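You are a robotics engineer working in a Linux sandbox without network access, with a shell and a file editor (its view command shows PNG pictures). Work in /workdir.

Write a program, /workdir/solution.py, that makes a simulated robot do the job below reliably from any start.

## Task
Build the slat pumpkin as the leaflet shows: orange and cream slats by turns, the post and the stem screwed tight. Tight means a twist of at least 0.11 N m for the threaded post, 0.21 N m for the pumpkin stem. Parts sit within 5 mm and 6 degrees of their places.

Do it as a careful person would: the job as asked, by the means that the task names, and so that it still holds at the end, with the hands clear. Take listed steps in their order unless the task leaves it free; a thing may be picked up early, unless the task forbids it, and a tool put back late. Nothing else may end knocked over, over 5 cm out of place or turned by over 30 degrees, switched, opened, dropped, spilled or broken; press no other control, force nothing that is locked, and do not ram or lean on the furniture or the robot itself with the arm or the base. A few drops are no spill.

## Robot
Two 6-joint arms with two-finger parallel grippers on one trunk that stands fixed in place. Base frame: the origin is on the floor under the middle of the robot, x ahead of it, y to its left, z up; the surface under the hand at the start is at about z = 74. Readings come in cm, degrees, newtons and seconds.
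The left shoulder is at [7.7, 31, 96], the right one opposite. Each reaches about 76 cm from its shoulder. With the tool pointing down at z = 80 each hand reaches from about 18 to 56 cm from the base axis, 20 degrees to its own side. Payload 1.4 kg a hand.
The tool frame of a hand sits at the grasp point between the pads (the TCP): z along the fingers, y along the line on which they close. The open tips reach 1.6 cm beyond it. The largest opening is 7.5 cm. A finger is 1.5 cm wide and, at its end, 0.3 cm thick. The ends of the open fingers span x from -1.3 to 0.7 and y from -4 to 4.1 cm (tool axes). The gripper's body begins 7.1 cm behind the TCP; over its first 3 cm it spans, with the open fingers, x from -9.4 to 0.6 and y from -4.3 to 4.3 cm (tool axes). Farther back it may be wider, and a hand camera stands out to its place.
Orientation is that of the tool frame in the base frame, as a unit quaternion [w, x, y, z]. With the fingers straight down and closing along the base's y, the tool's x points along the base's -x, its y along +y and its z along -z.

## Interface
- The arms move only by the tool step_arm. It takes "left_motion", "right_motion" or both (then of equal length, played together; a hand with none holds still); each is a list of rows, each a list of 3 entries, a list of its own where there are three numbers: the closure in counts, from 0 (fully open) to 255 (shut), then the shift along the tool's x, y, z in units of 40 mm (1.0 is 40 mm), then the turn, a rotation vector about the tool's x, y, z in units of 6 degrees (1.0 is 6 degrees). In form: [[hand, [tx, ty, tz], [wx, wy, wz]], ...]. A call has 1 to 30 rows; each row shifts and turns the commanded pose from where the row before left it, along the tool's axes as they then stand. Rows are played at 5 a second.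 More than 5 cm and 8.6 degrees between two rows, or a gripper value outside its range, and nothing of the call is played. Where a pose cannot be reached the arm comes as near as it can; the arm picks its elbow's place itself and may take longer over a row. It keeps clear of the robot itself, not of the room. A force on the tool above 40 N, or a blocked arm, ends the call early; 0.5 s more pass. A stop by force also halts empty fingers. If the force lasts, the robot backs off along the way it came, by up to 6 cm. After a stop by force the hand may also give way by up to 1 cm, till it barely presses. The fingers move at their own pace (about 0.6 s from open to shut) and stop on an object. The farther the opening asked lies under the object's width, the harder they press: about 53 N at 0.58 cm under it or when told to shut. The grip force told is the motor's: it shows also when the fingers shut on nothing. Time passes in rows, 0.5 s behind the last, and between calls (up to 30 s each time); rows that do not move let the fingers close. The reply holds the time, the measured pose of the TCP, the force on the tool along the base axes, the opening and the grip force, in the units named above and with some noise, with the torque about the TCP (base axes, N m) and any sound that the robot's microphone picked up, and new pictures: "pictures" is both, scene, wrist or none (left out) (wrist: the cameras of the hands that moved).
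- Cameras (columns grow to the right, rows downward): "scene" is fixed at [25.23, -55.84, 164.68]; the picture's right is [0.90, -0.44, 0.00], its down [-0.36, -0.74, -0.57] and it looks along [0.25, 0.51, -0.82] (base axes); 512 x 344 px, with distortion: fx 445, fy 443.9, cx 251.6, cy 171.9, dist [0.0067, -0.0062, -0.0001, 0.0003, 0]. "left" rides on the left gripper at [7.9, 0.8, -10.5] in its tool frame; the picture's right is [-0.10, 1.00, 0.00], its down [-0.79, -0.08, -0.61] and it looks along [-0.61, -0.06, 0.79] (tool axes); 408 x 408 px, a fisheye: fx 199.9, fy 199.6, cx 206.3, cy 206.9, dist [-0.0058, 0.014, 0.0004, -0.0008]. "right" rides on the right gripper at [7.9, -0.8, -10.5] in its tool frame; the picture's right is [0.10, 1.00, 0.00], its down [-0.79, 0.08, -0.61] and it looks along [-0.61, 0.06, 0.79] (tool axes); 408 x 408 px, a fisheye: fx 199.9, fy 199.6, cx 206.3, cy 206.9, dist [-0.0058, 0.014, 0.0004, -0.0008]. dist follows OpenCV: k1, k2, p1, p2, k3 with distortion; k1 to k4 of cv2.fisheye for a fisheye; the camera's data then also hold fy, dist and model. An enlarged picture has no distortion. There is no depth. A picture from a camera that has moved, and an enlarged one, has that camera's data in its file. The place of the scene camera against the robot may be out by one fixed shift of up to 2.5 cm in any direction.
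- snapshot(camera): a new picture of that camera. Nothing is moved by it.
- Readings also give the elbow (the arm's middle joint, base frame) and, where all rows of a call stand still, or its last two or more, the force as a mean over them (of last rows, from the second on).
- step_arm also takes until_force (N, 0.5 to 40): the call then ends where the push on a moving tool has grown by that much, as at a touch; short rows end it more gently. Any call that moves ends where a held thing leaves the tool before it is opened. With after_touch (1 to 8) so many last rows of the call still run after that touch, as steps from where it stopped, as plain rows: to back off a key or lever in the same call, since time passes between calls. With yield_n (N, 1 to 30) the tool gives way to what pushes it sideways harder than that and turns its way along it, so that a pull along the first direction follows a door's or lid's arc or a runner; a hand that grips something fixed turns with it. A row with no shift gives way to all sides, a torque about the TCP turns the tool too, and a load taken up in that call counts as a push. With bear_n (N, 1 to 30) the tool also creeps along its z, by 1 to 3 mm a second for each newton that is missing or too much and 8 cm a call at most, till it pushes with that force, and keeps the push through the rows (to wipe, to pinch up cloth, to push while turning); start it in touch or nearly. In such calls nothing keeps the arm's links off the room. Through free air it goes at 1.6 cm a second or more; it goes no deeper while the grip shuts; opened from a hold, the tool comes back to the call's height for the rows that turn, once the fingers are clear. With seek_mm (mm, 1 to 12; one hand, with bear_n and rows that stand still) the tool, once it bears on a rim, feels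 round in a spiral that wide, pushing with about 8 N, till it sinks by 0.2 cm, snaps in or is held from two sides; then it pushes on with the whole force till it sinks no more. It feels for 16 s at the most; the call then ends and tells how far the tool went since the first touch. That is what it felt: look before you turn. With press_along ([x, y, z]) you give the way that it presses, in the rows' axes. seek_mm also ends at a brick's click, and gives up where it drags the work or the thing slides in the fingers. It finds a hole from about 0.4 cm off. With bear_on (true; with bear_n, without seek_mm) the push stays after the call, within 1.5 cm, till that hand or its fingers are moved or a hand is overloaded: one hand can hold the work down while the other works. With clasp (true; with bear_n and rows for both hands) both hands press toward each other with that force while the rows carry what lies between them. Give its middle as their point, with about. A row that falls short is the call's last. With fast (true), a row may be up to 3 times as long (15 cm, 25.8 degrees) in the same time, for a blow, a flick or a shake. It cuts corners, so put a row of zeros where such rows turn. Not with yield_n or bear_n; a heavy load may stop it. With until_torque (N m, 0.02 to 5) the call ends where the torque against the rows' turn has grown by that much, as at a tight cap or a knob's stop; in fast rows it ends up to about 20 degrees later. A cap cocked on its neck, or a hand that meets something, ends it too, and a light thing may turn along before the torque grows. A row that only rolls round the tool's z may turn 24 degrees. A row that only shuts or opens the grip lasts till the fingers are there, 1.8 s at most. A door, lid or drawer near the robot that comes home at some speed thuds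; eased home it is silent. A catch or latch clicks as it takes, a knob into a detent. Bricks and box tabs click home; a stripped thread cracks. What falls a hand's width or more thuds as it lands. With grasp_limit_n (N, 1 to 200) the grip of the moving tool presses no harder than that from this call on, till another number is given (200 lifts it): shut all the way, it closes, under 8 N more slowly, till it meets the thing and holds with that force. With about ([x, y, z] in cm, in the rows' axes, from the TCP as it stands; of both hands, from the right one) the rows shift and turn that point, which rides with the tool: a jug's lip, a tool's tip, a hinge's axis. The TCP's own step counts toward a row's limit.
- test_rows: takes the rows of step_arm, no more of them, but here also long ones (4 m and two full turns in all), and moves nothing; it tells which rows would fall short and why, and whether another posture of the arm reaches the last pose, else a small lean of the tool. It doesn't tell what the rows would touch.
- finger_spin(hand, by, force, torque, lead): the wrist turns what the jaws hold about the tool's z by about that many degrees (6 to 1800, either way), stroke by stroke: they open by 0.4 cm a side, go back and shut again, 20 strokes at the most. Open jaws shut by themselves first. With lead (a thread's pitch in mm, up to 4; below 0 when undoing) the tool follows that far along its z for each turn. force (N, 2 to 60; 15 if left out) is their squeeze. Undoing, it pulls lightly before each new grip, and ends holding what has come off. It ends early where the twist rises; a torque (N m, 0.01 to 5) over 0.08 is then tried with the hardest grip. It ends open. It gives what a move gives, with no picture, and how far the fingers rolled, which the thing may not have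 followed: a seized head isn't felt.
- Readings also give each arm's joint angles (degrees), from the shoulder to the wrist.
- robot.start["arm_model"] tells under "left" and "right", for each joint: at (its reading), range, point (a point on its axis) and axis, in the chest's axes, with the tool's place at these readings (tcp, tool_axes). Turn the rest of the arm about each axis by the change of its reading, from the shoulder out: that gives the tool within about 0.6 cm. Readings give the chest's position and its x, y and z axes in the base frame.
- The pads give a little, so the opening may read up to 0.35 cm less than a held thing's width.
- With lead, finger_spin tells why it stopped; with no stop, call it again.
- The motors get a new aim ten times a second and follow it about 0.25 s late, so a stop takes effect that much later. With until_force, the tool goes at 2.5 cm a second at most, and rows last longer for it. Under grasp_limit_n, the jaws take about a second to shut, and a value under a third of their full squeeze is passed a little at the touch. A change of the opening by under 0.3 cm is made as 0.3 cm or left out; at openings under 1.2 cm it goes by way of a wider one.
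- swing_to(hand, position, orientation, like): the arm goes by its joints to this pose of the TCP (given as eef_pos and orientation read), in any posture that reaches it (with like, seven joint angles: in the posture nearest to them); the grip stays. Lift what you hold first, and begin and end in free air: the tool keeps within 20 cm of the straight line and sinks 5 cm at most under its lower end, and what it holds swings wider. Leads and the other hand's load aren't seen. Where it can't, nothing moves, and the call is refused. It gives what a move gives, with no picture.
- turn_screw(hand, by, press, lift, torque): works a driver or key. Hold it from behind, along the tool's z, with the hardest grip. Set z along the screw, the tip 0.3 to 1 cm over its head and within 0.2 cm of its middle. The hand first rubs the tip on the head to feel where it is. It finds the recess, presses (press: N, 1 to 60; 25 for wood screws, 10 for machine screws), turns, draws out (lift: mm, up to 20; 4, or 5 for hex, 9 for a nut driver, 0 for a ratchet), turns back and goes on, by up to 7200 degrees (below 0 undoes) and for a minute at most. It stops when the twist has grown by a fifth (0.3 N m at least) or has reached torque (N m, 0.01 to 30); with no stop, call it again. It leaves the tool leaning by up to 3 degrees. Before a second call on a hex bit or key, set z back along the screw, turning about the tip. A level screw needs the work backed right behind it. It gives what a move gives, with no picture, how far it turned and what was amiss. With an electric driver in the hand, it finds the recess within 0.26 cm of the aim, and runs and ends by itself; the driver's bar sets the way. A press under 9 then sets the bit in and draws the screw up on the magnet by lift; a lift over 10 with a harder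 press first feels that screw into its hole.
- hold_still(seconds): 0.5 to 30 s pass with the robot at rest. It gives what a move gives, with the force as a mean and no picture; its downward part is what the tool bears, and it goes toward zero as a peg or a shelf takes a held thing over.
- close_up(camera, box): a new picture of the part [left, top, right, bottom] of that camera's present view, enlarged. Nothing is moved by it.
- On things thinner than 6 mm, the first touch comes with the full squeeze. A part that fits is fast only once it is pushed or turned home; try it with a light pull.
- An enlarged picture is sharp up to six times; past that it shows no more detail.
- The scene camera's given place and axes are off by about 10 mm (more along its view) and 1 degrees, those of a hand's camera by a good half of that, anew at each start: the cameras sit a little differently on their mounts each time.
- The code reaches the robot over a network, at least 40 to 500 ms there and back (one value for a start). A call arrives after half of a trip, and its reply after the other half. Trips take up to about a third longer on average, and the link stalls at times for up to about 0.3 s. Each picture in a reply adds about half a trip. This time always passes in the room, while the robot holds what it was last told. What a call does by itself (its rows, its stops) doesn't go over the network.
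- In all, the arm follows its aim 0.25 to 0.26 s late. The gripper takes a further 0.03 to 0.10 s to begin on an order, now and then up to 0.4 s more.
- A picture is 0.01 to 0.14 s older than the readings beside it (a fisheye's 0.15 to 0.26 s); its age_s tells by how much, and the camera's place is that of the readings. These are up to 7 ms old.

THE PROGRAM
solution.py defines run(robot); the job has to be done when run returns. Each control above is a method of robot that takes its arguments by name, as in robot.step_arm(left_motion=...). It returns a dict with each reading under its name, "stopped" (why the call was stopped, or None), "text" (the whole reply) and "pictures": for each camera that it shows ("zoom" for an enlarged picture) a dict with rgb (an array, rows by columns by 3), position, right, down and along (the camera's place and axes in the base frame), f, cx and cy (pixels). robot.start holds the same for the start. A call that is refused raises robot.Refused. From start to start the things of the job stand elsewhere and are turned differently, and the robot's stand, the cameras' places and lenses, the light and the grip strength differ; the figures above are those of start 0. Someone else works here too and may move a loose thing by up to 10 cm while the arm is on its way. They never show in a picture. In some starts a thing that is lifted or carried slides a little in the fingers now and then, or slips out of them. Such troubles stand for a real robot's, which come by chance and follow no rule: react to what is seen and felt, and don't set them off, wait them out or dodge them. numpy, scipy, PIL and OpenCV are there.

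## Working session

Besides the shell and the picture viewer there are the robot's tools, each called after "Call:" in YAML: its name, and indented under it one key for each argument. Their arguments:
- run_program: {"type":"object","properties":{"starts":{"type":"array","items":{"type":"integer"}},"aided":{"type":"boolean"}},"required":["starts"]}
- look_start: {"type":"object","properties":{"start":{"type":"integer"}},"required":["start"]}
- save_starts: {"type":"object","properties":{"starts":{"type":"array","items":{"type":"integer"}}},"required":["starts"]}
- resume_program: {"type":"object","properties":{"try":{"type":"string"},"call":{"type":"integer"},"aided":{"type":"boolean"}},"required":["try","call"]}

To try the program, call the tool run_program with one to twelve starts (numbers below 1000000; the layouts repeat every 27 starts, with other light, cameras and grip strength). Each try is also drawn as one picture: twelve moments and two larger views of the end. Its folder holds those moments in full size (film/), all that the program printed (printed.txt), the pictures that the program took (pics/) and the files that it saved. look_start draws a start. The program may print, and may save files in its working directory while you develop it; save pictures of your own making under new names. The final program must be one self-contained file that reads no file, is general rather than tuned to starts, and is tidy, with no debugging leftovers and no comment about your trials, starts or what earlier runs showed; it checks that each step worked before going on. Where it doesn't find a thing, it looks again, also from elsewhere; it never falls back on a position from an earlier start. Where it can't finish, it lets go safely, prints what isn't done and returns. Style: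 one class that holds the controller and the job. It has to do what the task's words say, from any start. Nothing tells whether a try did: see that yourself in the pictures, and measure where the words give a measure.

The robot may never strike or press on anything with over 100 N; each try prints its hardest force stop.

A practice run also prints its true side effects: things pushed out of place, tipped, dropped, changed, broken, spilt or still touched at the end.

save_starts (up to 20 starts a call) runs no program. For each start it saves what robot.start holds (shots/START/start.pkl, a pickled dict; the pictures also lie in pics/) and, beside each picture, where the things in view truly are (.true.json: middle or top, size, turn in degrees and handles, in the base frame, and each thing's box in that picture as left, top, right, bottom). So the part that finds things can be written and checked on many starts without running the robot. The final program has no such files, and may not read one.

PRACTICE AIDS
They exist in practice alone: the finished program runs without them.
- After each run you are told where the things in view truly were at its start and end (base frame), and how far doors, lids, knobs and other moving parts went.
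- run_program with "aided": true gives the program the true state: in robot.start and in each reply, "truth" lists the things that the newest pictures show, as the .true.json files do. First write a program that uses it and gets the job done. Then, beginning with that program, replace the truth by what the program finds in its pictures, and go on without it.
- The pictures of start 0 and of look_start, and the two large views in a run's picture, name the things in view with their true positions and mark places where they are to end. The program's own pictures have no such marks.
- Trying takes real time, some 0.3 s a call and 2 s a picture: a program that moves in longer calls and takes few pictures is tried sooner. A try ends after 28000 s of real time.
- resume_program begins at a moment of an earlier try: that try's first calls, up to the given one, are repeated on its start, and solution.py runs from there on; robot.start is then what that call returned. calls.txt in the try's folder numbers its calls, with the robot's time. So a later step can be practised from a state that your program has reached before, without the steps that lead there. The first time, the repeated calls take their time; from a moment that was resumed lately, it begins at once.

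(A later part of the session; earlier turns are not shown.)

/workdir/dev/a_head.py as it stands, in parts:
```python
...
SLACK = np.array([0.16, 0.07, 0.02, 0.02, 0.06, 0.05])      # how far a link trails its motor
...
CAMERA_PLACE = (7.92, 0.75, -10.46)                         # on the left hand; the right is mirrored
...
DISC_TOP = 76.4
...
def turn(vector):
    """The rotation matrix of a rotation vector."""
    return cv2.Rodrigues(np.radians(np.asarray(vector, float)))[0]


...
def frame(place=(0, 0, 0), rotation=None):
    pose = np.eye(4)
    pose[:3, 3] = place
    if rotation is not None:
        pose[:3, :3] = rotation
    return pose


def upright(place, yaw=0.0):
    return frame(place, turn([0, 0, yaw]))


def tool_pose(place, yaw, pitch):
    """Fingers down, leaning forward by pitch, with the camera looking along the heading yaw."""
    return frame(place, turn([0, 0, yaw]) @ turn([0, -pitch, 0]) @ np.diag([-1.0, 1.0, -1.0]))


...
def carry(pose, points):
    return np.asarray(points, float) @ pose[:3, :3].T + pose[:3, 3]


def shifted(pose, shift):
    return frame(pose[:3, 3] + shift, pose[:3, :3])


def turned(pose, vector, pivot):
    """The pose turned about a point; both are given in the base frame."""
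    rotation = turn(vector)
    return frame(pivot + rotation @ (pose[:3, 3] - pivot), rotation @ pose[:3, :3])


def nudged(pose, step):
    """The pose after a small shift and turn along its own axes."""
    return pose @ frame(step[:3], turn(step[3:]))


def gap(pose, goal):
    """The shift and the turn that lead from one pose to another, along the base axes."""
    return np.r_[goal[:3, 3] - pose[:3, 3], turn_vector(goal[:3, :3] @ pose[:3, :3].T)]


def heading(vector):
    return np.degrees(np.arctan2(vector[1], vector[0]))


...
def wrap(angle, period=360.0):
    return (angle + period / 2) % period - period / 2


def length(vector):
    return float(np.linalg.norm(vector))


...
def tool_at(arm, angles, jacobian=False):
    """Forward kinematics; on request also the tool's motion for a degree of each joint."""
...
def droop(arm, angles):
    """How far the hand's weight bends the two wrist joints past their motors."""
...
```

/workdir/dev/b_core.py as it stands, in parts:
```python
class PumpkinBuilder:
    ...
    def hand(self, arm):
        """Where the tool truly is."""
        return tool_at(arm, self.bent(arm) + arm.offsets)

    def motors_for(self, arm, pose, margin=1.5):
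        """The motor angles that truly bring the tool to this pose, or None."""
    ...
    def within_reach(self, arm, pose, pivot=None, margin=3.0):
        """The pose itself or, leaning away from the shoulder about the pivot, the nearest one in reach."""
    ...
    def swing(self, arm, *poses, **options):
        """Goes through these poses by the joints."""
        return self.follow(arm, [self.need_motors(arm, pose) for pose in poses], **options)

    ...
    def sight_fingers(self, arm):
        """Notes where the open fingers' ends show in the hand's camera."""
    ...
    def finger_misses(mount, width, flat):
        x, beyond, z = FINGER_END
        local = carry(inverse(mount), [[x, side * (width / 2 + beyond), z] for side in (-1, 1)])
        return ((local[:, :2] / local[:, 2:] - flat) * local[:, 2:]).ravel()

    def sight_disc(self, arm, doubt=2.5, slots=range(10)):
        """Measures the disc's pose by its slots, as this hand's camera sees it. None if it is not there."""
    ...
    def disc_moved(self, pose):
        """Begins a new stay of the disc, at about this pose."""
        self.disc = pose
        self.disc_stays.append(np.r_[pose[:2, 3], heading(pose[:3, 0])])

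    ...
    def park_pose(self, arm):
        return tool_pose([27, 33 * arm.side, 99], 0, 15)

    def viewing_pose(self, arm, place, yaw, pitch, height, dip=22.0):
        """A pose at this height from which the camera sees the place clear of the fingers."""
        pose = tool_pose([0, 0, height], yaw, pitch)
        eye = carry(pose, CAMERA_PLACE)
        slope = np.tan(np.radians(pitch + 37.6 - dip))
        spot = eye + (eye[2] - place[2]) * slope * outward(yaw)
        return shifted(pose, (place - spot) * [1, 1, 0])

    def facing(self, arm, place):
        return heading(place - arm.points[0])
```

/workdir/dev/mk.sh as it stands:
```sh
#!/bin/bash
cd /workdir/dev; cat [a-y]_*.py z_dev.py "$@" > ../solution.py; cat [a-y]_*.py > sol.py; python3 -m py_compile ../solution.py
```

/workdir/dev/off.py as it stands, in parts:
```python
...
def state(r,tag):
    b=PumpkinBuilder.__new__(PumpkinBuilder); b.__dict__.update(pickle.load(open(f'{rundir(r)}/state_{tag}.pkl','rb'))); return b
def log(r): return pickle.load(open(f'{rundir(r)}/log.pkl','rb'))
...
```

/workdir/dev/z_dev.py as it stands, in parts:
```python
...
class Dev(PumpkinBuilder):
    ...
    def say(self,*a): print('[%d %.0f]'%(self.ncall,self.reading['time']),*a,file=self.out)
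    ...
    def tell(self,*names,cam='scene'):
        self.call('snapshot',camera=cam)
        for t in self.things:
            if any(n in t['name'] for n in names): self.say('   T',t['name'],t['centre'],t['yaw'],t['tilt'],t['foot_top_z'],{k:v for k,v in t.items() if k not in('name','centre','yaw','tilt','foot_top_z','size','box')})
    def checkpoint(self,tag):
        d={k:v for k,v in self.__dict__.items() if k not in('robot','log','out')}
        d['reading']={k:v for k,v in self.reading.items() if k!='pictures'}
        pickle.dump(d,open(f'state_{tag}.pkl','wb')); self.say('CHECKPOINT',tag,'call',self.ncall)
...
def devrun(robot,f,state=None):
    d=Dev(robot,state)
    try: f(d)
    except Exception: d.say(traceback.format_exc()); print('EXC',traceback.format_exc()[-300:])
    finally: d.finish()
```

View /workdir/m1.png

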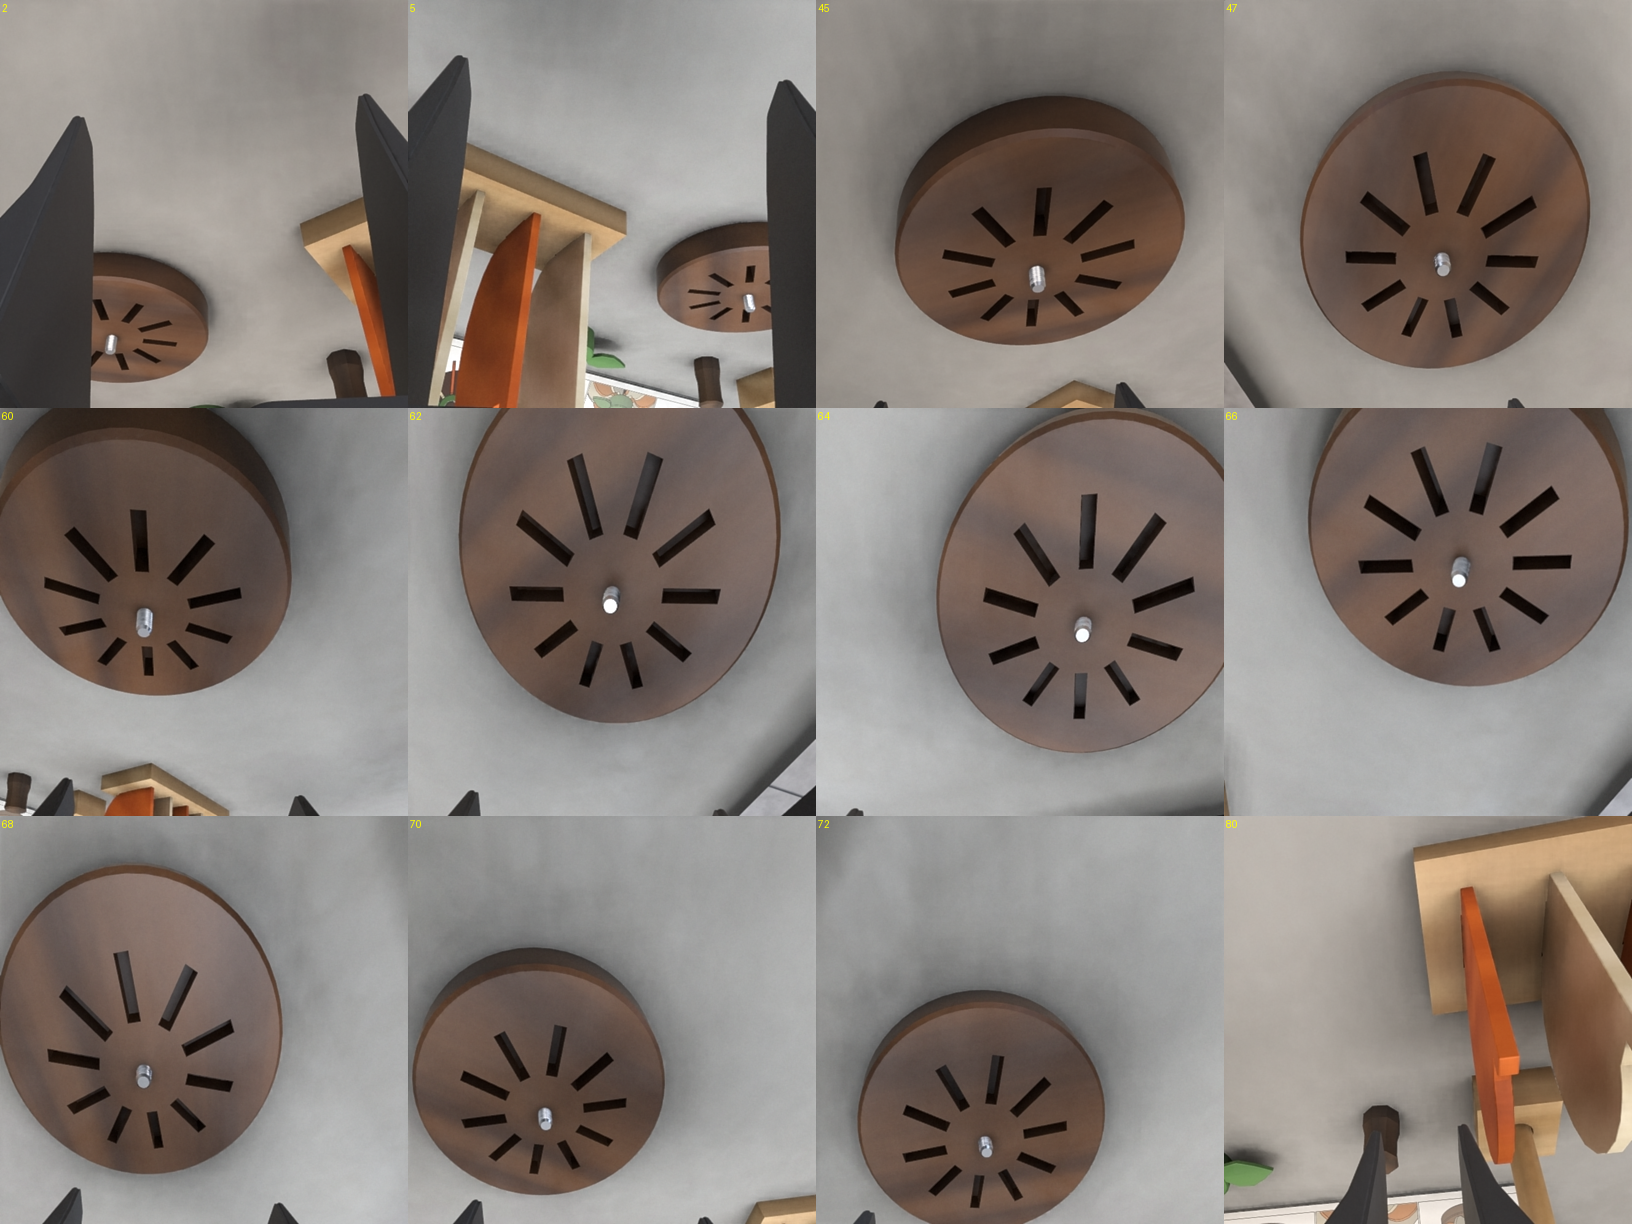

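```bash
cd /workdir/dev; cat > t10.py <<'E'
from off import *
b=state('007','cal'); arm=b.right
for off in ([3.04,-4.7,5.89,-9.09,-1.72,0.74],[1.43,0.52,-1.8,-6.61,-2.05,-2.06]):
  print(off)
  for p,pitch in (([26,-47,96],0),([31,0,88],10),([45,-20,80],0),([40,-30,80],0),([50,-20,80],20),([60,-20,80],40),([30,-30,80],0)):
    arm.offsets=np.zeros(6)
    q=b.motors_for(arm,tool_pose(p,0,pitch))
    print('  ',p,gap(tool_at(arm,q),tool_at(arm,q+off)))
E
python3 t10.py; python3 - <<'E'
import json,glob
for f in sorted(glob.glob('/workdir/shots/26/pics/*')): print(f)
for c in ('left','right'):
    f=glob.glob(f'/workdir/shots/26/pics/*{c}*.true.json')[0]
    for t in json.load(open(f))['things']: print(c,t['name'],t['centre'],t['size'],t['yaw'],t['box'])
E
```

```text
[3.04, -4.7, 5.89, -9.09, -1.72, 0.74]
   [26, -47, 96] [ 2.09  0.97 -0.74 -2.86 -7.56  2.41]
   [31, 0, 88] [-1.24  2.66  0.75  7.3  -3.72  2.64]
   [45, -20, 80] [ 0.8   3.03  0.72  3.68 -7.2   2.41]
   [40, -30, 80] [ 1.15  2.42  0.35  1.98 -7.84  2.41]
   [50, -20, 80] [ 0.51  3.23  1.67  3.84 -7.21  3.06]
   [60, -20, 80] [ 0.23  3.66  2.91  3.58 -7.35  3.7 ]
   [30, -30, 80] [ 0.83  1.87 -0.19  1.98 -7.84  2.41]
[1.43, 0.52, -1.8, -6.61, -2.05, -2.06]
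   [26, -47, 96] [ 3.78 -1.15  0.19 -2.87 -7.63  3.62]
   [31, 0, 88] [ 1.16  3.68  0.69  6.87 -3.76  3.83]
   [45, -20, 80] [ 3.19  2.31  0.01  3.73 -7.25  3.62]
   [40, -30, 80] [ 3.81  1.38 -0.04  2.01 -7.9   3.62]
   [50, -20, 80] [ 3.19  2.46  1.13  2.89 -7.28  4.14]
   [60, -20, 80] [ 2.78  2.53  2.14  1.75 -7.44  4.33]
   [30, -30, 80] [ 3.93  1.13 -0.04  2.01 -7.9   3.62]
/workdir/shots/26/pics/000_left.json
/workdir/shots/26/pics/000_left.png
/workdir/shots/26/pics/000_left.true.json
/workdir/shots/26/pics/000_right.json
/workdir/shots/26/pics/000_right.png
/workdir/shots/26/pics/000_right.true.json
/workdir/shots/26/pics/000_scene.json
/workdir/shots/26/pics/000_scene.png
/workdir/shots/26/pics/000_scene.true.json
left slotted disc [45.8, 3.0, 75.8] [14.8, 14.8, 3.6] -136.0 [39, 190, 85, 238]
left orange pumpkin slat [50.5, 38.7, 81.7] [8.2, 0.6, 14.1] 0.0 [178, 213, 191, 277]
left cream pumpkin slat [50.5, 34.6, 81.7] [8.2, 0.6, 14.1] 0.0 [163, 215, 174, 277]
left orange pumpkin slat [50.5, -16.4, 81.7] [8.2, 0.6, 14.1] 0.0 [-2, 219, 30, 266]
left cream pumpkin slat [50.5, 26.4, 81.7] [8.2, 0.6, 14.1] 0.0 [117, 217, 140, 253]Traceback (most recent call last):
  File "<stdin>", line 5, in <module>
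KeyError: 'box'
```

```bash
cd /workdir/dev; cat > t11.py <<'E'
from off import *
b=state('007','cal'); L=log('007')
true=[(45.8,3.0,-136),(30.8,0.8,-125)]
def tq(arm,q):
    pose,J=tool_at(arm,q,True); lever=pose[:3,:3]@[-3.9,0,-12.]
    return -0.12*(np.degrees(J[2])+np.cross(J[3:].T,lever)[:,2])
for arm in (b.left,b.right):
    S=[s for s in b.sightings if s.arm is arm]
    for s in S:
        for e in L:
            a=e['arms'][arm.name]
            if np.abs(a['motors']+droop(arm,a['motors'])-SLACK*a['way']-s.angles).max()<1e-6: s.way=a['way']; s.tau=tq(arm,a['motors'])
        print(s.way,s.tau)
    for name,extra in (('none',[0,0,0,0]),('slack',[.3,0,0,0]),('flex',[0,.5,0,0]),('focal',[0,0,2,0]),('base',[0,0,0,1]),('all',[.3,.5,2,0])):
        usual=np.r_[np.array([1.0, 1.5, 1.5, 2.5, 1.5, 2.5, 0.5, 0.5, 0.7, 0.7, 0.7, 0.7])*3,.4,.4,[extra[0]]*6,[extra[1]]*3,extra[2],[extra[3]]*6]+1e-4
        def f(v):
            mount=nudged(arm.drawn_mount,v[6:12]); P=[v/usual]
            P+=[b.finger_misses(mount,*s)/0.015 for s in arm.finger_sights]
            for s in S:
                x,y,yaw=true[s.stay]; q=s.angles+v[:6]+v[14:20]*s.way; q[1:4]+=v[20:23]*s.tau[1:4]
                sn=s.seen.copy(); sn[2,3]*=1+v[23]/100
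                seen=frame(v[24:27],turn(v[27:30]))@shifted(tool_at(arm,q)@mount@sn,-arm.points[0]); seen=shifted(seen,arm.points[0])
                P.append(np.r_[seen[:3,3]-[x,y,DISC_TOP],np.degrees(seen[:2,2]),wrap(heading(seen[:3,0])-yaw-v[12+s.stay],36)]/s.noise)
            return np.concatenate(P)
        r=least_squares(f,np.zeros(30),x_scale=usual); print(arm.name,name,round(r.cost*2),r.x[:12],r.x[14:])
E
python3 t11.py
```

```text
[ 1.  1. -1. -1.  1.  1.] [-0.    4.    3.59  0.57 -0.   -0.  ]
[-1.  1. -1. -1. -1. -1.] [-0.    4.67  3.46  0.55 -0.   -0.  ]
[-1. -1.  1. -1. -1. -1.] [-0.    3.4   3.35  0.63 -0.   -0.  ]
[-1.  1. -1.  1. -1. -1.] [ 0.    4.29  3.02  0.07  0.04 -0.  ]
[-1.  1. -1.  1. -1. -1.] [-0.    4.27  2.89 -0.12  0.06 -0.  ]
[-1. -1.  1. -1. -1.  1.] [-0.    3.55  3.21  0.19  0.12 -0.  ]
[ 1.  1. -1. -1.  1.  1.] [ 0.    4.83  2.97  0.03  0.01 -0.  ]
[ 1. -1.  1. -1.  1.  1.] [ 0.    4.33  3.02  0.1  -0.07  0.  ]
[-1.  1. -1.  1. -1.  1.] [-0.    4.43  2.9  -0.12 -0.05  0.  ]
left none 99 [ 0.28 -0.46  0.67 -0.75  0.29  0.82 -0.51 -0.92  0.03 -0.22  0.27 -0.2 ] [ 0.  0. -0.  0. -0.  0.  0. -0. -0.  0. -0.  0.  0.  0. -0. -0.]
left slack 73 [ 0.28 -0.52  0.75 -0.79  0.24  0.67 -0.51 -0.91  0.02 -0.17  0.3  -0.24] [-0.    0.07  0.02  0.1  -0.07  0.02  0.   -0.   -0.    0.   -0.    0.    0.    0.   -0.   -0.  ]
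left flex 38 [ 0.29 -1.44  2.72 -0.9   0.31  0.74 -0.47 -0.89  0.01 -0.09  0.14 -0.21] [ 0.    0.   -0.    0.   -0.    0.    0.22 -0.61  0.11  0.    0.   -0.   -0.    0.   -0.   -0.  ]
left focal 97 [ 0.28 -0.53  0.71 -0.76  0.29  0.83 -0.51 -0.91 -0.01 -0.18  0.29 -0.21] [ 0.    0.   -0.    0.   -0.    0.    0.   -0.   -0.    0.28 -0.    0.    0.    0.   -0.   -0.  ]
left base 25 [ 0.35  1.51 -0.87 -0.37 -0.45  1.03 -0.5  -0.89  0.02 -0.11  0.24 -0.18] [ 0.    0.   -0.    0.   -0.   -0.    0.   -0.   -0.    0.   -0.12  0.53 -0.06 -0.09 -1.21 -0.04]
left all 34 [ 0.29 -1.29  2.87 -0.89  0.29  0.7  -0.48 -0.89  0.   -0.1   0.18 -0.23] [ 0.02 -0.   -0.02  0.   -0.03  0.03  0.18 -0.66  0.19  0.09  0.   -0.   -0.    0.   -0.   -0.  ]
[ 1.  1. -1.  1. -1. -1.] [-0.    4.5   3.08  0.12  0.03 -0.  ]
[-1.  1. -1.  1. -1. -1.] [-0.    4.51  2.96 -0.06  0.06 -0.  ]
[ 1.  1. -1. -1.  1.  1.] [-0.    4.82  3.    0.07 -0.    0.  ]
[ 1. -1.  1. -1.  1.  1.] [-0.    4.22  3.06  0.16 -0.08 -0.  ]
[ 1.  1. -1.  1. -1.  1.] [-0.    4.31  2.94 -0.06 -0.06  0.  ]
right none 158 [ 3.04 -4.7   5.89 -9.09 -1.72  0.74 -0.1  -0.22  1.63 -0.68 -0.84  0.65] [ 0.  0. -0.  0.  0.  0.  0. -0. -0. -0. -0. -0. -0. -0. -0.  0.]
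right slack 114 [ 2.99 -4.87  5.91 -9.12 -1.75  0.44 -0.09 -0.21  1.64 -0.66 -0.89  0.66] [ 0.08  0.14 -0.13 -0.05  0.08  0.07  0.   -0.   -0.   -0.   -0.   -0.   -0.   -0.   -0.    0.  ]
right flex 97 [ 3.02 -8.42  8.62 -9.2  -1.78  0.53 -0.09 -0.2   1.62 -0.6  -0.89  0.63] [ 0.    0.   -0.    0.    0.    0.    0.81 -0.84 -1.31 -0.   -0.   -0.   -0.   -0.   -0.    0.  ]
right focal 151 [ 3.03 -4.58  5.82 -9.1  -1.72  0.85 -0.1  -0.24  1.68 -0.79 -0.86  0.63] [ 0.    0.   -0.    0.    0.    0.    0.   -0.   -0.   -0.59 -0.   -0.   -0.   -0.   -0.    0.  ]
right base 30 [-0.35  0.61 -3.05 -5.74 -2.25 -1.26 -0.26 -0.23  1.68 -0.76 -0.17  0.64] [-0.    0.   -0.   -0.   -0.    0.    0.   -0.   -0.    0.   -3.5  -0.63 -0.35 -0.37 -0.09 -0.04]
right all 80 [ 3.02 -6.84  8.85 -9.24 -1.69  0.8  -0.1  -0.21  1.67 -0.65 -0.84  0.61] [ 0.01  0.1   0.01 -0.03  0.12  0.02  0.47 -0.93 -1.4  -0.71 -0.   -0.   -0.   -0.   -0.    0.  ]
```

```bash
cd /workdir/dev; cat > e5.py <<'E'
def truthcal(d,arm,true):
    S=[s for s in d.sightings if s.arm is arm]
    usual=np.array([1.0, 1.5, 1.5, 2.5, 1.5, 2.5, 0.5, 0.5, 0.7, 0.7, 0.7, 0.7])*2
    def f(v):
        mount=nudged(arm.drawn_mount,v[6:12]); P=[v[:12]/usual]
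        P+=[d.finger_misses(mount,*s)/0.015 for s in arm.finger_sights]
        for s in S:
            x,y,yaw=true[s.stay]
            seen=tool_at(arm,s.angles+v[:6])@mount@s.seen
            P.append(np.r_[seen[:3,3]-[x,y,DISC_TOP],np.degrees(seen[:2,2]),wrap(heading(seen[:3,0])-yaw,36)]/s.noise/2)
        return np.concatenate(P)
    r=least_squares(f,arm.errors); e=r.x
    arm.errors, arm.offsets, arm.mount = e, e[:6], nudged(arm.drawn_mount, e[6:])
    return r.cost*2
def job(d):
    for arm in (d.left,d.right):
        d.swing(arm,d.park_pose(arm),tool_pose([25,25*arm.side,88],-50*arm.side,0),rest=2); d.say('fingers',d.sight_fingers(arm)); d.swing(arm,d.park_pose(arm))
    d.tell('disc'); t=d.truth['slotted disc']; c=np.array(t['centre']); c[2]=DISC_TOP; true=[(c[0],c[1],t['yaw'])]
    d.disc_moved(upright(c,t['yaw'])); rng=np.random.default_rng(1)
    for arm in (d.left,d.right):
        truthcal(d,arm,true); f=d.facing(arm,c); n=0
        P=[d.within_reach(arm,d.viewing_pose(arm,c,f,25,99)),d.within_reach(arm,d.viewing_pose(arm,c,f,35,95))]
        while len(P)<22:
            z=rng.uniform(84,104); p=d.viewing_pose(arm,c,f+rng.uniform(-100,100),rng.uniform(-5,50),z,dip=rng.uniform(12,34))
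            p=turned(p,np.r_[rng.normal(0,8,2),0],p[:3,3]); x,y,_=p[:3,3]; eye=carry(p,CAMERA_PLACE)
            if d.motors_for(arm,p,4) is None or x<27 or eye[0]<24 or eye[2]<95 and abs(eye[1]-c[1])>6 and eye[0]>38: continue
            if z<94 and x>41 and abs(y-c[1])>3 or y*arm.side<-10 or length(eye-c)>36: continue
            P.append(p)
        for p in P:
            d.swing(arm,d.within_reach(arm,shifted(d.hand(arm),[0,0,max(0,95-d.hand(arm)[2,3])])),d.within_reach(arm,shifted(p,[0,0,max(0,95-p[2,3])])),p,rest=2,pace=3.5)
            ok=d.sight_disc(arm,6.0 if n<2 else 2.5) is not None
            if ok: n+=1; d.sightings[-1].way=arm.way.copy(); d.sightings[-1].motors=arm.motors.copy(); d.sightings[-1].aim=arm.aim.copy()
            d.say(ok,round(truthcal(d,arm,true)),arm.errors)
        d.swing(arm,d.within_reach(arm,shifted(d.hand(arm),[0,0,max(0,97-d.hand(arm)[2,3])])),d.park_pose(arm))
    d.tell('disc'); d.true=true; d.checkpoint('cal')
def run(robot): devrun(robot,job)
E
./mk.sh e5.py
```

```text
(no output)
```

Call:
run_program:
  starts: [26,1,2,3,4]
  aided: true

```text
start 26: the program ran to its end; ended at 135 s after 66 calls; force stops 0; side effects: none; picture: runs/008_start26/film.png
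truly, at the start (base frame, cm): slotted disc middle [45.8, 3.0, 75.8], turned -136.0 degrees; orange pumpkin slat middle [50.5, 38.7, 81.7], turned 0.0 degrees; cream pumpkin slat middle [50.5, 34.6, 81.7], turned 0.0 degrees; orange pumpkin slat middle [50.5, -16.4, 81.7], turned 0.0 degrees; cream pumpkin slat middle [50.5, 26.4, 81.7], turned 0.0 degrees; orange pumpkin slat middle [50.5, 30.5, 81.7], turned 0.0 degrees; cream pumpkin slat middle [50.5, -12.3, 81.7], turned 0.0 degrees; orange pumpkin slat middle [50.5, 22.3, 81.7], turned 0.0 degrees; cream pumpkin slat middle [50.5, -28.7, 81.7], turned 0.0 degrees; orange pumpkin slat middle [50.5, -24.6, 81.7], turned 0.0 degrees; cream pumpkin slat middle [50.5, -20.5, 81.7], turned 0.0 degrees; leaf cap middle [65.9, -1.7, 75.1], turned 93.0 degrees; threaded post middle [62.5, 25.0, 82.2], turned -90.0 degrees; pumpkin stem middle [62.9, 14.9, 76.4], turned -73.0 degrees; cone pick middle [22.5, -61.5, 78.1], turned -90.0 degrees; rose pick middle [30.8, -61.4, 77.0], turned -90.0 degrees
truly, at the end (base frame, cm): slotted disc middle [45.8, 3.0, 75.8], turned -136.0 degrees; orange pumpkin slat middle [50.5, 38.7, 81.7], turned 0.0 degrees; cream pumpkin slat middle [50.5, 34.6, 81.7], turned 0.0 degrees; orange pumpkin slat middle [50.5, -16.4, 81.7], turned 0.0 degrees; cream pumpkin slat middle [50.5, 26.4, 81.7], turned 0.0 degrees; orange pumpkin slat middle [50.5, 30.5, 81.7], turned 0.0 degrees; cream pumpkin slat middle [50.5, -12.3, 81.7], turned 0.0 degrees; orange pumpkin slat middle [50.5, 22.3, 81.7], turned 0.0 degrees; cream pumpkin slat middle [50.5, -28.7, 81.7], turned 0.0 degrees; orange pumpkin slat middle [50.5, -24.6, 81.7], turned 0.0 degrees; cream pumpkin slat middle [50.5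, -20.5, 81.7], turned 0.0 degrees; leaf cap middle [65.9, -1.7, 75.1], turned 93.0 degrees; threaded post middle [62.5, 25.0, 82.2], turned -90.0 degrees; pumpkin stem middle [62.9, 14.9, 76.4], turned -73.0 degrees; bow tie joiner middle [45.5, 51.9, 75.6], turned -90.0 degrees; leaflet middle [82.8, 6.3, 87.3], turned -90.0 degrees
EXC tors(arm, pose) for pose in poses], **options)
                             ~~~~~~~~~~~~~~~~^^^^^^^^^^^
  File "solution.py", line 442, in need_motors
    raise Trouble(f'the {arm.name} arm does not reach {np.round(pose[:3, 3], 1)}')
<run_path>.Trouble: the right arm does not reach [39.   0.9 96.7]

start 1: the program ran to its end; ended at 191 s after 98 calls; force stops 0; side effects: none; picture: runs/008_start1/film.png
truly, at the start (base frame, cm): slotted disc middle [57.4, 0.0, 75.8], turned 2.0 degrees; orange pumpkin slat middle [50.5, 33.7, 81.7], turned 0.0 degrees; cream pumpkin slat middle [50.5, 29.6, 81.7], turned 0.0 degrees; orange pumpkin slat middle [50.5, -21.4, 81.7], turned 0.0 degrees; cream pumpkin slat middle [50.5, 21.4, 81.7], turned 0.0 degrees; orange pumpkin slat middle [50.5, 25.5, 81.7], turned 0.0 degrees; cream pumpkin slat middle [50.5, -17.3, 81.7], turned 0.0 degrees; orange pumpkin slat middle [50.5, 17.3, 81.7], turned 0.0 degrees; cream pumpkin slat middle [50.5, -33.7, 81.7], turned 0.0 degrees; orange pumpkin slat middle [50.5, -29.6, 81.7], turned 0.0 degrees; cream pumpkin slat middle [50.5, -25.5, 81.7], turned 0.0 degrees; leaf cap middle [63.7, -14.1, 75.1], turned -9.0 degrees; threaded post middle [62.5, 20.0, 82.2], turned -90.0 degrees; pumpkin stem middle [69.3, 2.8, 76.4], turned -97.0 degrees; bow tie joiner middle [45.5, 46.9, 75.6], turned -90.0 degrees; bow tie joiner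 middle [45.5, 53.3, 75.6], turned -90.0 degrees
truly, at the end (base frame, cm): slotted disc middle [57.4, 0.0, 75.8], turned 2.0 degrees; orange pumpkin slat middle [50.5, 33.7, 81.7], turned 0.0 degrees; cream pumpkin slat middle [50.5, 29.6, 81.7], turned 0.0 degrees; orange pumpkin slat middle [50.5, -21.4, 81.7], turned 0.0 degrees; cream pumpkin slat middle [50.5, 21.4, 81.7], turned 0.0 degrees; orange pumpkin slat middle [50.5, 25.5, 81.7], turned 0.0 degrees; cream pumpkin slat middle [50.5, -17.3, 81.7], turned 0.0 degrees; orange pumpkin slat middle [50.5, 17.3, 81.7], turned 0.0 degrees; cream pumpkin slat middle [50.5, -33.7, 81.7], turned 0.0 degrees; orange pumpkin slat middle [50.5, -29.6, 81.7], turned 0.0 degrees; cream pumpkin slat middle [50.5, -25.5, 81.7], turned 0.0 degrees; leaf cap middle [63.7, -14.1, 75.1], turned -9.0 degrees; threaded post middle [62.5, 20.0, 82.2], turned -90.0 degrees; pumpkin stem middle [69.3, 2.8, 76.4], turned -97.0 degrees; bow tie joiner middle [45.5, 46.9, 75.6], turned -90.0 degrees; bow tie joiner middle [45.5, 53.3, 75.6], turned -90.0 degrees

start 2: the program ran to its end; ended at 204 s after 98 calls; force stops 0; side effects: none; picture: runs/008_start2/film.png
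truly, at the start (base frame, cm): slotted disc middle [50.6, 9.3, 75.8], turned -134.0 degrees; orange pumpkin slat middle [50.5, 38.7, 81.7], turned 0.0 degrees; cream pumpkin slat middle [50.5, 34.6, 81.7], turned 0.0 degrees; orange pumpkin slat middle [50.5, -16.4, 81.7], turned 0.0 degrees; cream pumpkin slat middle [50.5, 26.4, 81.7], turned 0.0 degrees; orange pumpkin slat middle [50.5, 30.5, 81.7], turned 0.0 degrees; cream pumpkin slat middle [50.5, -12.3, 81.7], turned 0.0 degrees; orange pumpkin slat middle [50.5, 22.3, 81.7], turned 0.0 degrees; cream pumpkin slat middle [50.5, -28.7, 81.7], turned 0.0 degrees; orange pumpkin slat middle [50.5, -24.6, 81.7], turned 0.0 degrees; cream pumpkin slat middle [50.5, -20.5, 81.7], turned 0.0 degrees; leaf cap middle [64.0, -19.6, 75.1], turned 155.0 degrees; threaded post middle [62.5, 25.0, 82.2], turned -90.0 degrees; pumpkin stem middle [65.7, 10.0, 76.4], turned -102.0 degrees; bow tie joiner middle [45.5, 51.9, 75.6], turned -90.0 degrees; bow tie joiner middle [45.5, 58.3, 75.6], turned -90.0 degrees
truly, at the end (base frame, cm): slotted disc middle [50.6, 9.3, 75.8], turned -134.0 degrees; orange pumpkin slat middle [50.5, 38.7, 81.7], turned 0.0 degrees; cream pumpkin slat middle [50.5, 34.6, 81.7], turned 0.0 degrees; orange pumpkin slat middle [50.5, -16.4, 81.7], turned 0.0 degrees; cream pumpkin slat middle [50.5, 26.4, 81.7], turned 0.0 degrees; orange pumpkin slat middle [50.5, 30.5, 81.7], turned 0.0 degrees; cream pumpkin slat middle [50.5, -12.3, 81.7], turned 0.0 degrees; orange pumpkin slat middle [50.5, 22.3, 81.7], turned 0.0 degrees; cream pumpkin slat middle [50.5, -28.7, 81.7], turned 0.0 degrees; orange pumpkin slat middle [50.5, -24.6, 81.7], turned 0.0 degrees; cream pumpkin slat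 middle [50.5, -20.5, 81.7], turned 0.0 degrees; leaf cap middle [64.0, -19.6, 75.1], turned 155.0 degrees; threaded post middle [62.5, 25.0, 82.2], turned -90.0 degrees; pumpkin stem middle [65.7, 10.0, 76.4], turned -102.0 degrees; bow tie joiner middle [45.5, 51.9, 75.6], turned -90.0 degrees; cone pick middle [22.5, -61.5, 78.1], turned -90.0 degrees

start 3: the program ran to its end; ended at 236 s after 100 calls; force stops 0; side effects: none; picture: runs/008_start3/film.png
truly, at the start (base frame, cm): slotted disc middle [49.1, -3.8, 75.8], turned -23.0 degrees; orange pumpkin slat middle [50.5, 28.7, 81.7], turned 0.0 degrees; cream pumpkin slat middle [50.5, 24.6, 81.7], turned 0.0 degrees; orange pumpkin slat middle [50.5, -26.4, 81.7], turned 0.0 degrees; cream pumpkin slat middle [50.5, 16.4, 81.7], turned 0.0 degrees; orange pumpkin slat middle [50.5, 20.5, 81.7], turned 0.0 degrees; cream pumpkin slat middle [50.5, -22.3, 81.7], turned 0.0 degrees; orange pumpkin slat middle [50.5, 12.3, 81.7], turned 0.0 degrees; cream pumpkin slat middle [50.5, -38.7, 81.7], turned 0.0 degrees; orange pumpkin slat middle [50.5, -34.6, 81.7], turned 0.0 degrees; cream pumpkin slat middle [50.5, -30.5, 81.7], turned 0.0 degrees; leaf cap middle [63.0, -24.6, 75.1], turned -63.0 degrees; threaded post middle [62.5, 15.0, 82.2], turned -90.0 degrees; pumpkin stem middle [65.1, -13.3, 76.4], turned -94.0 degrees; bow tie joiner middle [45.5, 41.9, 75.6], turned -90.0 degrees; bow tie joiner middle [45.5, 48.3, 75.6], turned -90.0 degrees
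truly, at the end (base frame, cm): slotted disc middle [49.1, -3.8, 75.8], turned -23.0 degrees; orange pumpkin slat middle [50.5, 28.7, 81.7], turned 0.0 degrees; cream pumpkin slat middle [50.5, 24.6, 81.7], turned 0.0 degrees; orange pumpkin slat middle [50.5, -26.4, 81.7], turned 0.0 degrees; cream pumpkin slat middle [50.5, 16.4, 81.7], turned 0.0 degrees; orange pumpkin slat middle [50.5, 20.5, 81.7], turned 0.0 degrees; cream pumpkin slat middle [50.5, -22.3, 81.7], turned 0.0 degrees; orange pumpkin slat middle [50.5, 12.3, 81.7], turned 0.0 degrees; cream pumpkin slat middle [50.5, -38.7, 81.7], turned 0.0 degrees; orange pumpkin slat middle [50.5, -34.6, 81.7], turned 0.0 degrees; cream pumpkin slat middle [50.5, -30.5, 81.7], turned 0.0 degrees; leaf cap middle [63.0, -24.6, 75.1], turned -63.0 degrees; threaded post middle [62.5, 15.0, 82.2], turned -90.0 degrees; pumpkin stem middle [65.1, -13.3, 76.4], turned -94.0 degrees; bow tie joiner middle [45.5, 41.9, 75.6], turned -90.0 degrees; bow tie joiner middle [45.5, 48.3, 75.6], turned -90.0 degrees

start 4: the program ran to its end; ended at 244 s after 99 calls; force stops 0; side effects: none; picture: runs/008_start4/film.png
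truly, at the start (base frame, cm): slotted disc middle [44.0, -2.5, 75.8], turned 158.0 degrees; orange pumpkin slat middle [50.5, 33.7, 81.7], turned 0.0 degrees; cream pumpkin slat middle [50.5, 29.6, 81.7], turned 0.0 degrees; orange pumpkin slat middle [50.5, -21.4, 81.7], turned 0.0 degrees; cream pumpkin slat middle [50.5, 21.4, 81.7], turned 0.0 degrees; orange pumpkin slat middle [50.5, 25.5, 81.7], turned 0.0 degrees; cream pumpkin slat middle [50.5, -17.3, 81.7], turned 0.0 degrees; orange pumpkin slat middle [50.5, 17.3, 81.7], turned 0.0 degrees; cream pumpkin slat middle [50.5, -33.7, 81.7], turned 0.0 degrees; orange pumpkin slat middle [50.5, -29.6, 81.7], turned 0.0 degrees; cream pumpkin slat middle [50.5, -25.5, 81.7], turned 0.0 degrees; leaf cap middle [64.6, -24.9, 75.1], turned 135.0 degrees; threaded post middle [62.5, 20.0, 82.2], turned -90.0 degrees; pumpkin stem middle [66.7, 9.6, 76.4], turned -9.0 degrees; bow tie joiner middle [45.5, 46.9, 75.6], turned -90.0 degrees; cone pick middle [22.5, -66.5, 78.1], turned -90.0 degrees
truly, at the end (base frame, cm): slotted disc middle [44.0, -2.5, 75.8], turned 158.0 degrees; orange pumpkin slat middle [50.5, 33.7, 81.7], turned 0.0 degrees; cream pumpkin slat middle [50.5, 29.6, 81.7], turned 0.0 degrees; orange pumpkin slat middle [50.5, -21.4, 81.7], turned 0.0 degrees; cream pumpkin slat middle [50.5, 21.4, 81.7], turned 0.0 degrees; orange pumpkin slat middle [50.5, 25.5, 81.7], turned 0.0 degrees; cream pumpkin slat middle [50.5, -17.3, 81.7], turned 0.0 degrees; orange pumpkin slat middle [50.5, 17.3, 81.7], turned 0.0 degrees; cream pumpkin slat middle [50.5, -33.7, 81.7], turned 0.0 degrees; orange pumpkin slat middle [50.5, -29.6, 81.7], turned 0.0 degrees; cream pumpkin slat middle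 [50.5, -25.5, 81.7], turned 0.0 degrees; leaf cap middle [64.6, -24.9, 75.1], turned 135.0 degrees; threaded post middle [62.5, 20.0, 82.2], turned -90.0 degrees; pumpkin stem middle [66.7, 9.6, 76.4], turned -9.0 degrees; bow tie joiner middle [45.5, 46.9, 75.6], turned -90.0 degrees; bow tie joiner middle [45.5, 53.3, 75.6], turned -90.0 degrees
```

```bash
cd /workdir/dev; cat > t12.py <<'E'
from off import *
def tq(arm,q):
    pose,J=tool_at(arm,q,True); lever=pose[:3,:3]@[-3.9,0,-12.]
    return -0.12*(np.degrees(J[2])+np.cross(J[3:].T,lever)[:,2])
D=[]
for st in (1,2,3,4):
  b=state(f'008_start{st}','cal'); true=b.true
  for arm in (b.left,b.right):
    S=[s for s in b.sightings if s.arm is arm]
    for s in S: s.tau=tq(arm,s.motors)
    D.append((st,b,arm,S,true))
def fit(b,arm,S,true,extra):
        usual=np.r_[np.array([1.0, 1.5, 1.5, 2.5, 1.5, 2.5, 0.5, 0.5, 0.7, 0.7, 0.7, 0.7])*3,.3,.0,[extra[0]]*6,[extra[1]]*3,extra[2],[extra[3]]*3,[extra[4]]*3]+1e-4
        def f(v):
            mount=nudged(arm.drawn_mount,v[6:12]); P=[v/usual]
            P+=[b.finger_misses(mount,*s)/0.015 for s in arm.finger_sights]
            for s in S:
                x,y,yaw=true[s.stay]; q=s.angles+v[:6]+v[14:20]*s.way; q[1:4]+=v[20:23]*s.tau[1:4]
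                sn=s.seen.copy(); sn[2,3]*=1+v[23]/100
                seen=frame(v[24:27],turn(v[27:30]))@shifted(tool_at(arm,q)@mount@sn,-arm.points[0]); seen=shifted(seen,arm.points[0])
                P.append(np.r_[seen[:3,3]-[x,y,DISC_TOP],np.degrees(seen[:2,2]),wrap(heading(seen[:3,0])-yaw-v[12+s.stay],36)]/s.noise)
            return np.concatenate(P)
        r=least_squares(f,np.zeros(30),x_scale=usual,loss='soft_l1',f_scale=3,max_nfev=15)
        return r,r.fun[-6*len(S):].reshape(-1,6)*np.array([s.noise for s in S])
if __name__=='__main__':
  for st,b,arm,S,true in D:
    print(st,arm.name,len(S),len(arm.finger_sights))
    for name,extra in (('none',[0,0,0,0,0]),('slack',[.3,0,0,0,0]),('flex',[0,.5,0,0,0]),('shift',[0,0,0,2,0]),('all',[.3,.5,2,0,0])):
        r,e=fit(b,arm,S,true,extra)
        print('  ',name,round(r.cost*2),e.std(0),r.x[:12] if name in('none','all') else '',r.x[14:][np.abs(r.x[14:])>1e-3])
E
python3 t12.py; cat ../runs/008_start26/out.txt | grep -v '>' | sed -n '23,40p' | cut -c1-150
```

```text
[47 94] True 43 [ 0.08 -0.41  0.66 -0.87  0.03  0.77 -0.49 -0.94 -0.04 -0.29  0.19 -0.18]
[49 97] True 45 [ 0.08 -0.39  0.62 -0.84  0.02  0.75 -0.49 -0.94 -0.04 -0.3   0.2  -0.17]
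[51 101] True 46 [ 0.08 -0.38  0.62 -0.84  0.02  0.75 -0.49 -0.94 -0.04 -0.3   0.2  -0.17]
[54 109] True 11 [ 2.48 -4.05  2.85 -5.41 -0.75  1.15 -0.11 -0.53  1.63 -2.16 -0.75  0.41]
[56 112] True 18 [ 2.51 -4.96  3.71 -5.89 -0.69  1.14 -0.11 -0.48  1.64 -1.9  -0.76  0.42]
[58 116] True 114 [ 2.05 -5.56  5.24 -7.41 -0.5   1.94 -0.44 -0.42  1.66 -1.6   0.63  0.65]
[60 120] True 1024 [ 1.4  -3.8   3.44 -4.58 -1.64  1.16 -0.3  -1.06  1.5  -4.58  0.04  0.47]
[62 124] False 1024 [ 1.4  -3.8   3.44 -4.58 -1.64  1.16 -0.3  -1.06  1.5  -4.58  0.04  0.47]
[64 128] False 1024 [ 1.4  -3.8   3.44 -4.58 -1.64  1.16 -0.3  -1.06  1.5  -4.58  0.04  0.47]
[66 135] True 1211 [ 1.05 -5.7   6.51 -7.37 -2.63 -0.18  0.07 -0.75  1.48 -3.21 -1.52  0.34]
[66 135] Traceback (most recent call last):
  File "solution.py", line 637, in devrun
    try: f(d)
         ~^^^
  File "solution.py", line 669, in job
    d.swing(arm,d.within_reach(arm,shifted(d.hand(arm),[0,0,max(0,95-d.hand(arm)[2,3])])),d.within_reach(arm,shifted(p,[0,0,max(0,95-p[2,3])])),p,rest
    ~~~~~~~^^^^^^^^^^^^^^^^^^^^^^^^^^^^^^^^^^^^^^^^^^^^^^^^^^^^^^^^^^^^^^^^^^^^^^^^^^^^^^^^^^^^^^^^^^^^^^^^^^^^^^^^^^^^^^^^^^^^^^^^^^^^^^^^^^^^^^^^^^^
  File "solution.py", line 447, in swingTraceback (most recent call last):
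  File "/workdir/dev/t12.py", line 7, in <module>
    b=state(f'008_start{st}','cal'); true=b.true
  File "/workdir/dev/off.py", line 7, in state
    b=PumpkinBuilder.__new__(PumpkinBuilder); b.__dict__.update(pickle.load(open(f'{rundir(r)}/state_{tag}.pkl','rb'))); return b
                                                                            ~~~~^^^^^^^^^^^^^^^^^^^^^^^^^^^^^^^^^^^^^
FileNotFoundError: [Errno 2] No such file or directory: '/workdir/runs/008_start26/state_cal.pkl'
```

```bash
cd /workdir/dev; sed -i "s|def rundir(r): .*|def rundir(r): return (glob.glob(f'/workdir/runs/{r}') or glob.glob(f'/workdir/runs/{r}*'))[0]|" off.py; python3 t12.py
```

```text
1 left 22 1
   none 107 [0.05 0.05 0.08 0.08 0.08 0.11] [ 0.48  0.17 -0.13 -0.21  1.34 -0.68  0.17 -0.37  0.48 -0.54 -0.46  0.  ] []
   slack 100 [0.05 0.05 0.07 0.09 0.08 0.1 ]  [0.02 0.02 0.03 0.01 0.   0.04]
   flex 101 [0.04 0.05 0.06 0.09 0.08 0.11]  [ 0.06 -0.34  0.29]
   shift 96 [0.04 0.05 0.07 0.08 0.09 0.11]  [-0.41 -0.66  0.25]
   all 90 [0.05 0.05 0.06 0.09 0.07 0.1 ] [ 0.51 -0.38  1.19 -0.42  1.41 -0.58  0.18 -0.37  0.47 -0.49 -0.49  0.01] [ 0.02  0.02  0.03 -0.    0.    0.04  0.07 -0.31  0.23  0.27]
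1 right 22 1
   none 87 [0.05 0.04 0.06 0.09 0.06 0.1 ] [-1.32  0.8  -1.05  1.67 -2.72 -2.75  0.58  0.    0.12 -0.34  0.3   0.21] []
   slack 78 [0.04 0.04 0.05 0.1  0.06 0.08]  [ 0.    0.02  0.04  0.01 -0.04]
   flex 83 [0.04 0.04 0.05 0.1  0.07 0.1 ]  [-0.05  0.06  0.02]
   shift 53 [0.03 0.03 0.05 0.08 0.07 0.09]  [ 0.66 -0.54 -0.07]
   all 71 [0.04 0.03 0.05 0.1  0.06 0.08] [-1.32  1.05 -1.48  1.84 -2.71 -2.71  0.58 -0.    0.07 -0.36  0.31  0.2 ] [ 0.01  0.02  0.04  0.02 -0.03 -0.05  0.1  -0.09  0.33]
2 left 22 1
   none 688 [0.19 0.13 0.3  0.2  0.3  0.12] [ 0.32 -1.03  1.38 -2.12 -0.39 -1.58 -0.22 -0.11 -0.78 -0.74  0.25  0.4 ] []
   slack 624 [0.18 0.12 0.29 0.16 0.25 0.12]  [ 0.01  0.14  0.09  0.14 -0.04  0.01]
   flex 340 [0.15 0.09 0.1  0.27 0.17 0.09]  [ 0.4  -0.88 -0.14]
   shift 116 [0.05 0.07 0.06 0.14 0.14 0.08]  [-1.59 -0.39  0.26]
   all 281 [0.13 0.08 0.08 0.29 0.18 0.09] [ 0.4  -3.66  5.86 -2.89 -0.26 -1.37 -0.19 -0.03 -0.53 -0.42  0.13  0.43] [ 0.    0.05 -0.09 -0.02 -0.01  0.    0.35 -0.94 -0.31 -0.79]
2 right 22 1
   none 133 [0.06 0.05 0.06 0.1  0.07 0.13] [ 0.03  0.81 -0.88  0.74  0.79 -3.46  0.41 -0.25  0.77  0.13 -0.14  0.41] []
   slack 126 [0.05 0.05 0.06 0.1  0.08 0.12]  [ 0.02 -0.    0.03  0.   -0.    0.04]
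   flex 132 [0.05 0.05 0.06 0.11 0.08 0.13]  [ 0.01 -0.03  0.12]
   shift 95 [0.04 0.04 0.06 0.08 0.08 0.12]  [ 0.4  -0.07  0.21]
   all 119 [0.05 0.05 0.07 0.11 0.08 0.12] [ 0.06  0.69 -0.66  0.78  0.83 -3.37  0.4  -0.25  0.72  0.12 -0.12  0.4 ] [ 0.03 -0.01  0.02  0.    0.    0.04  0.01 -0.06  0.08  0.42]
3 left 22 1
   none 560 [0.24 0.12 0.25 0.24 0.29 0.11] [-0.52  1.61 -2.21  3.07  0.89 -2.76 -0.01  0.43  1.59 -0.18 -0.06  0.02] []
   slack 540 [0.24 0.12 0.25 0.23 0.28 0.1 ]  [ 0.07  0.06  0.02 -0.02  0.11  0.01]
   flex 432 [0.21 0.09 0.19 0.28 0.25 0.1 ]  [-0.22  0.53  0.39]
   shift 280 [0.16 0.09 0.18 0.28 0.17 0.1 ]  [ 0.64 -0.68 -0.29]
   all 415 [0.22 0.1  0.19 0.26 0.26 0.1 ] [-0.56  3.21 -5.35  3.53  0.79 -2.78 -0.01  0.41  1.42 -0.36 -0.03  0.1 ] [ 0.05  0.03 -0.01 -0.    0.05  0.02 -0.2   0.65  0.21  0.61]
3 right 22 1
   none 753 [0.23 0.12 0.27 0.25 0.27 0.11] [-1.29  2.04 -2.95  4.86 -0.33 -2.01  0.2  -0.23 -0.48 -0.25  1.09 -0.35] []
   slack 654 [0.22 0.12 0.24 0.28 0.28 0.11]  [ 0.    0.19  0.02 -0.1   0.07 -0.04]
   flex 523 [0.17 0.1  0.12 0.34 0.34 0.1 ]  [-0.3   0.16  0.66]
   shift 161 [0.1  0.06 0.07 0.23 0.11 0.08]  [ 1.86 -0.29 -0.12]
   all 477 [0.18 0.1  0.1  0.34 0.33 0.1 ] [-1.36  3.71 -4.47  5.03 -0.35 -1.99  0.23 -0.27 -0.75 -0.44  1.09 -0.33] [-0.    0.06  0.01  0.02  0.02 -0.04 -0.28  0.29  0.51  1.2 ]
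4 left 22 1
   none 121 [0.04 0.08 0.05 0.13 0.13 0.05] [-0.15  0.86 -1.21  1.33  0.83 -2.98 -0.19  0.03 -0.3   0.22 -0.33  0.51] []
   slack 115 [0.05 0.08 0.05 0.13 0.13 0.05]  [-0.01 -0.01 -0.02 -0.06  0.03 -0.01]
   flex 113 [0.04 0.08 0.04 0.13 0.14 0.05]  [-0.05  0.13  0.01]
   shift 48 [0.03 0.05 0.03 0.1  0.09 0.05]  [ 0.15 -0.33  0.25]
   all 103 [0.04 0.07 0.03 0.14 0.15 0.05] [-0.16  1.11 -1.79  1.37  0.8  -2.97 -0.21  0.03 -0.36  0.19 -0.23  0.49] [-0.01  0.   -0.05  0.   -0.01 -0.03  0.12  0.14  0.33]
4 right 22 1
   none 439 [0.13 0.12 0.16 0.18 0.22 0.16] [-1.62  1.75 -1.94  3.58 -0.85  0.02  0.12 -0.14 -0.13  1.04  0.51 -0.73] []
   slack 388 [0.11 0.11 0.16 0.15 0.22 0.15]  [ 0.04  0.12  0.04 -0.12  0.07 -0.03]
   flex 373 [0.09 0.12 0.09 0.24 0.29 0.16]  [-0.22 -0.24  0.52]
   shift 178 [0.04 0.08 0.09 0.12 0.19 0.16]  [ 1.28 -0.28  0.08]
   all 320 [0.1  0.11 0.08 0.22 0.29 0.15] [-1.62  2.97 -1.81  3.72 -0.8   0.1   0.08 -0.15 -0.27  1.03  0.67 -0.76] [ 0.04  0.09  0.09 -0.03  0.08 -0.02 -0.23 -0.15  0.32  0.74]
```

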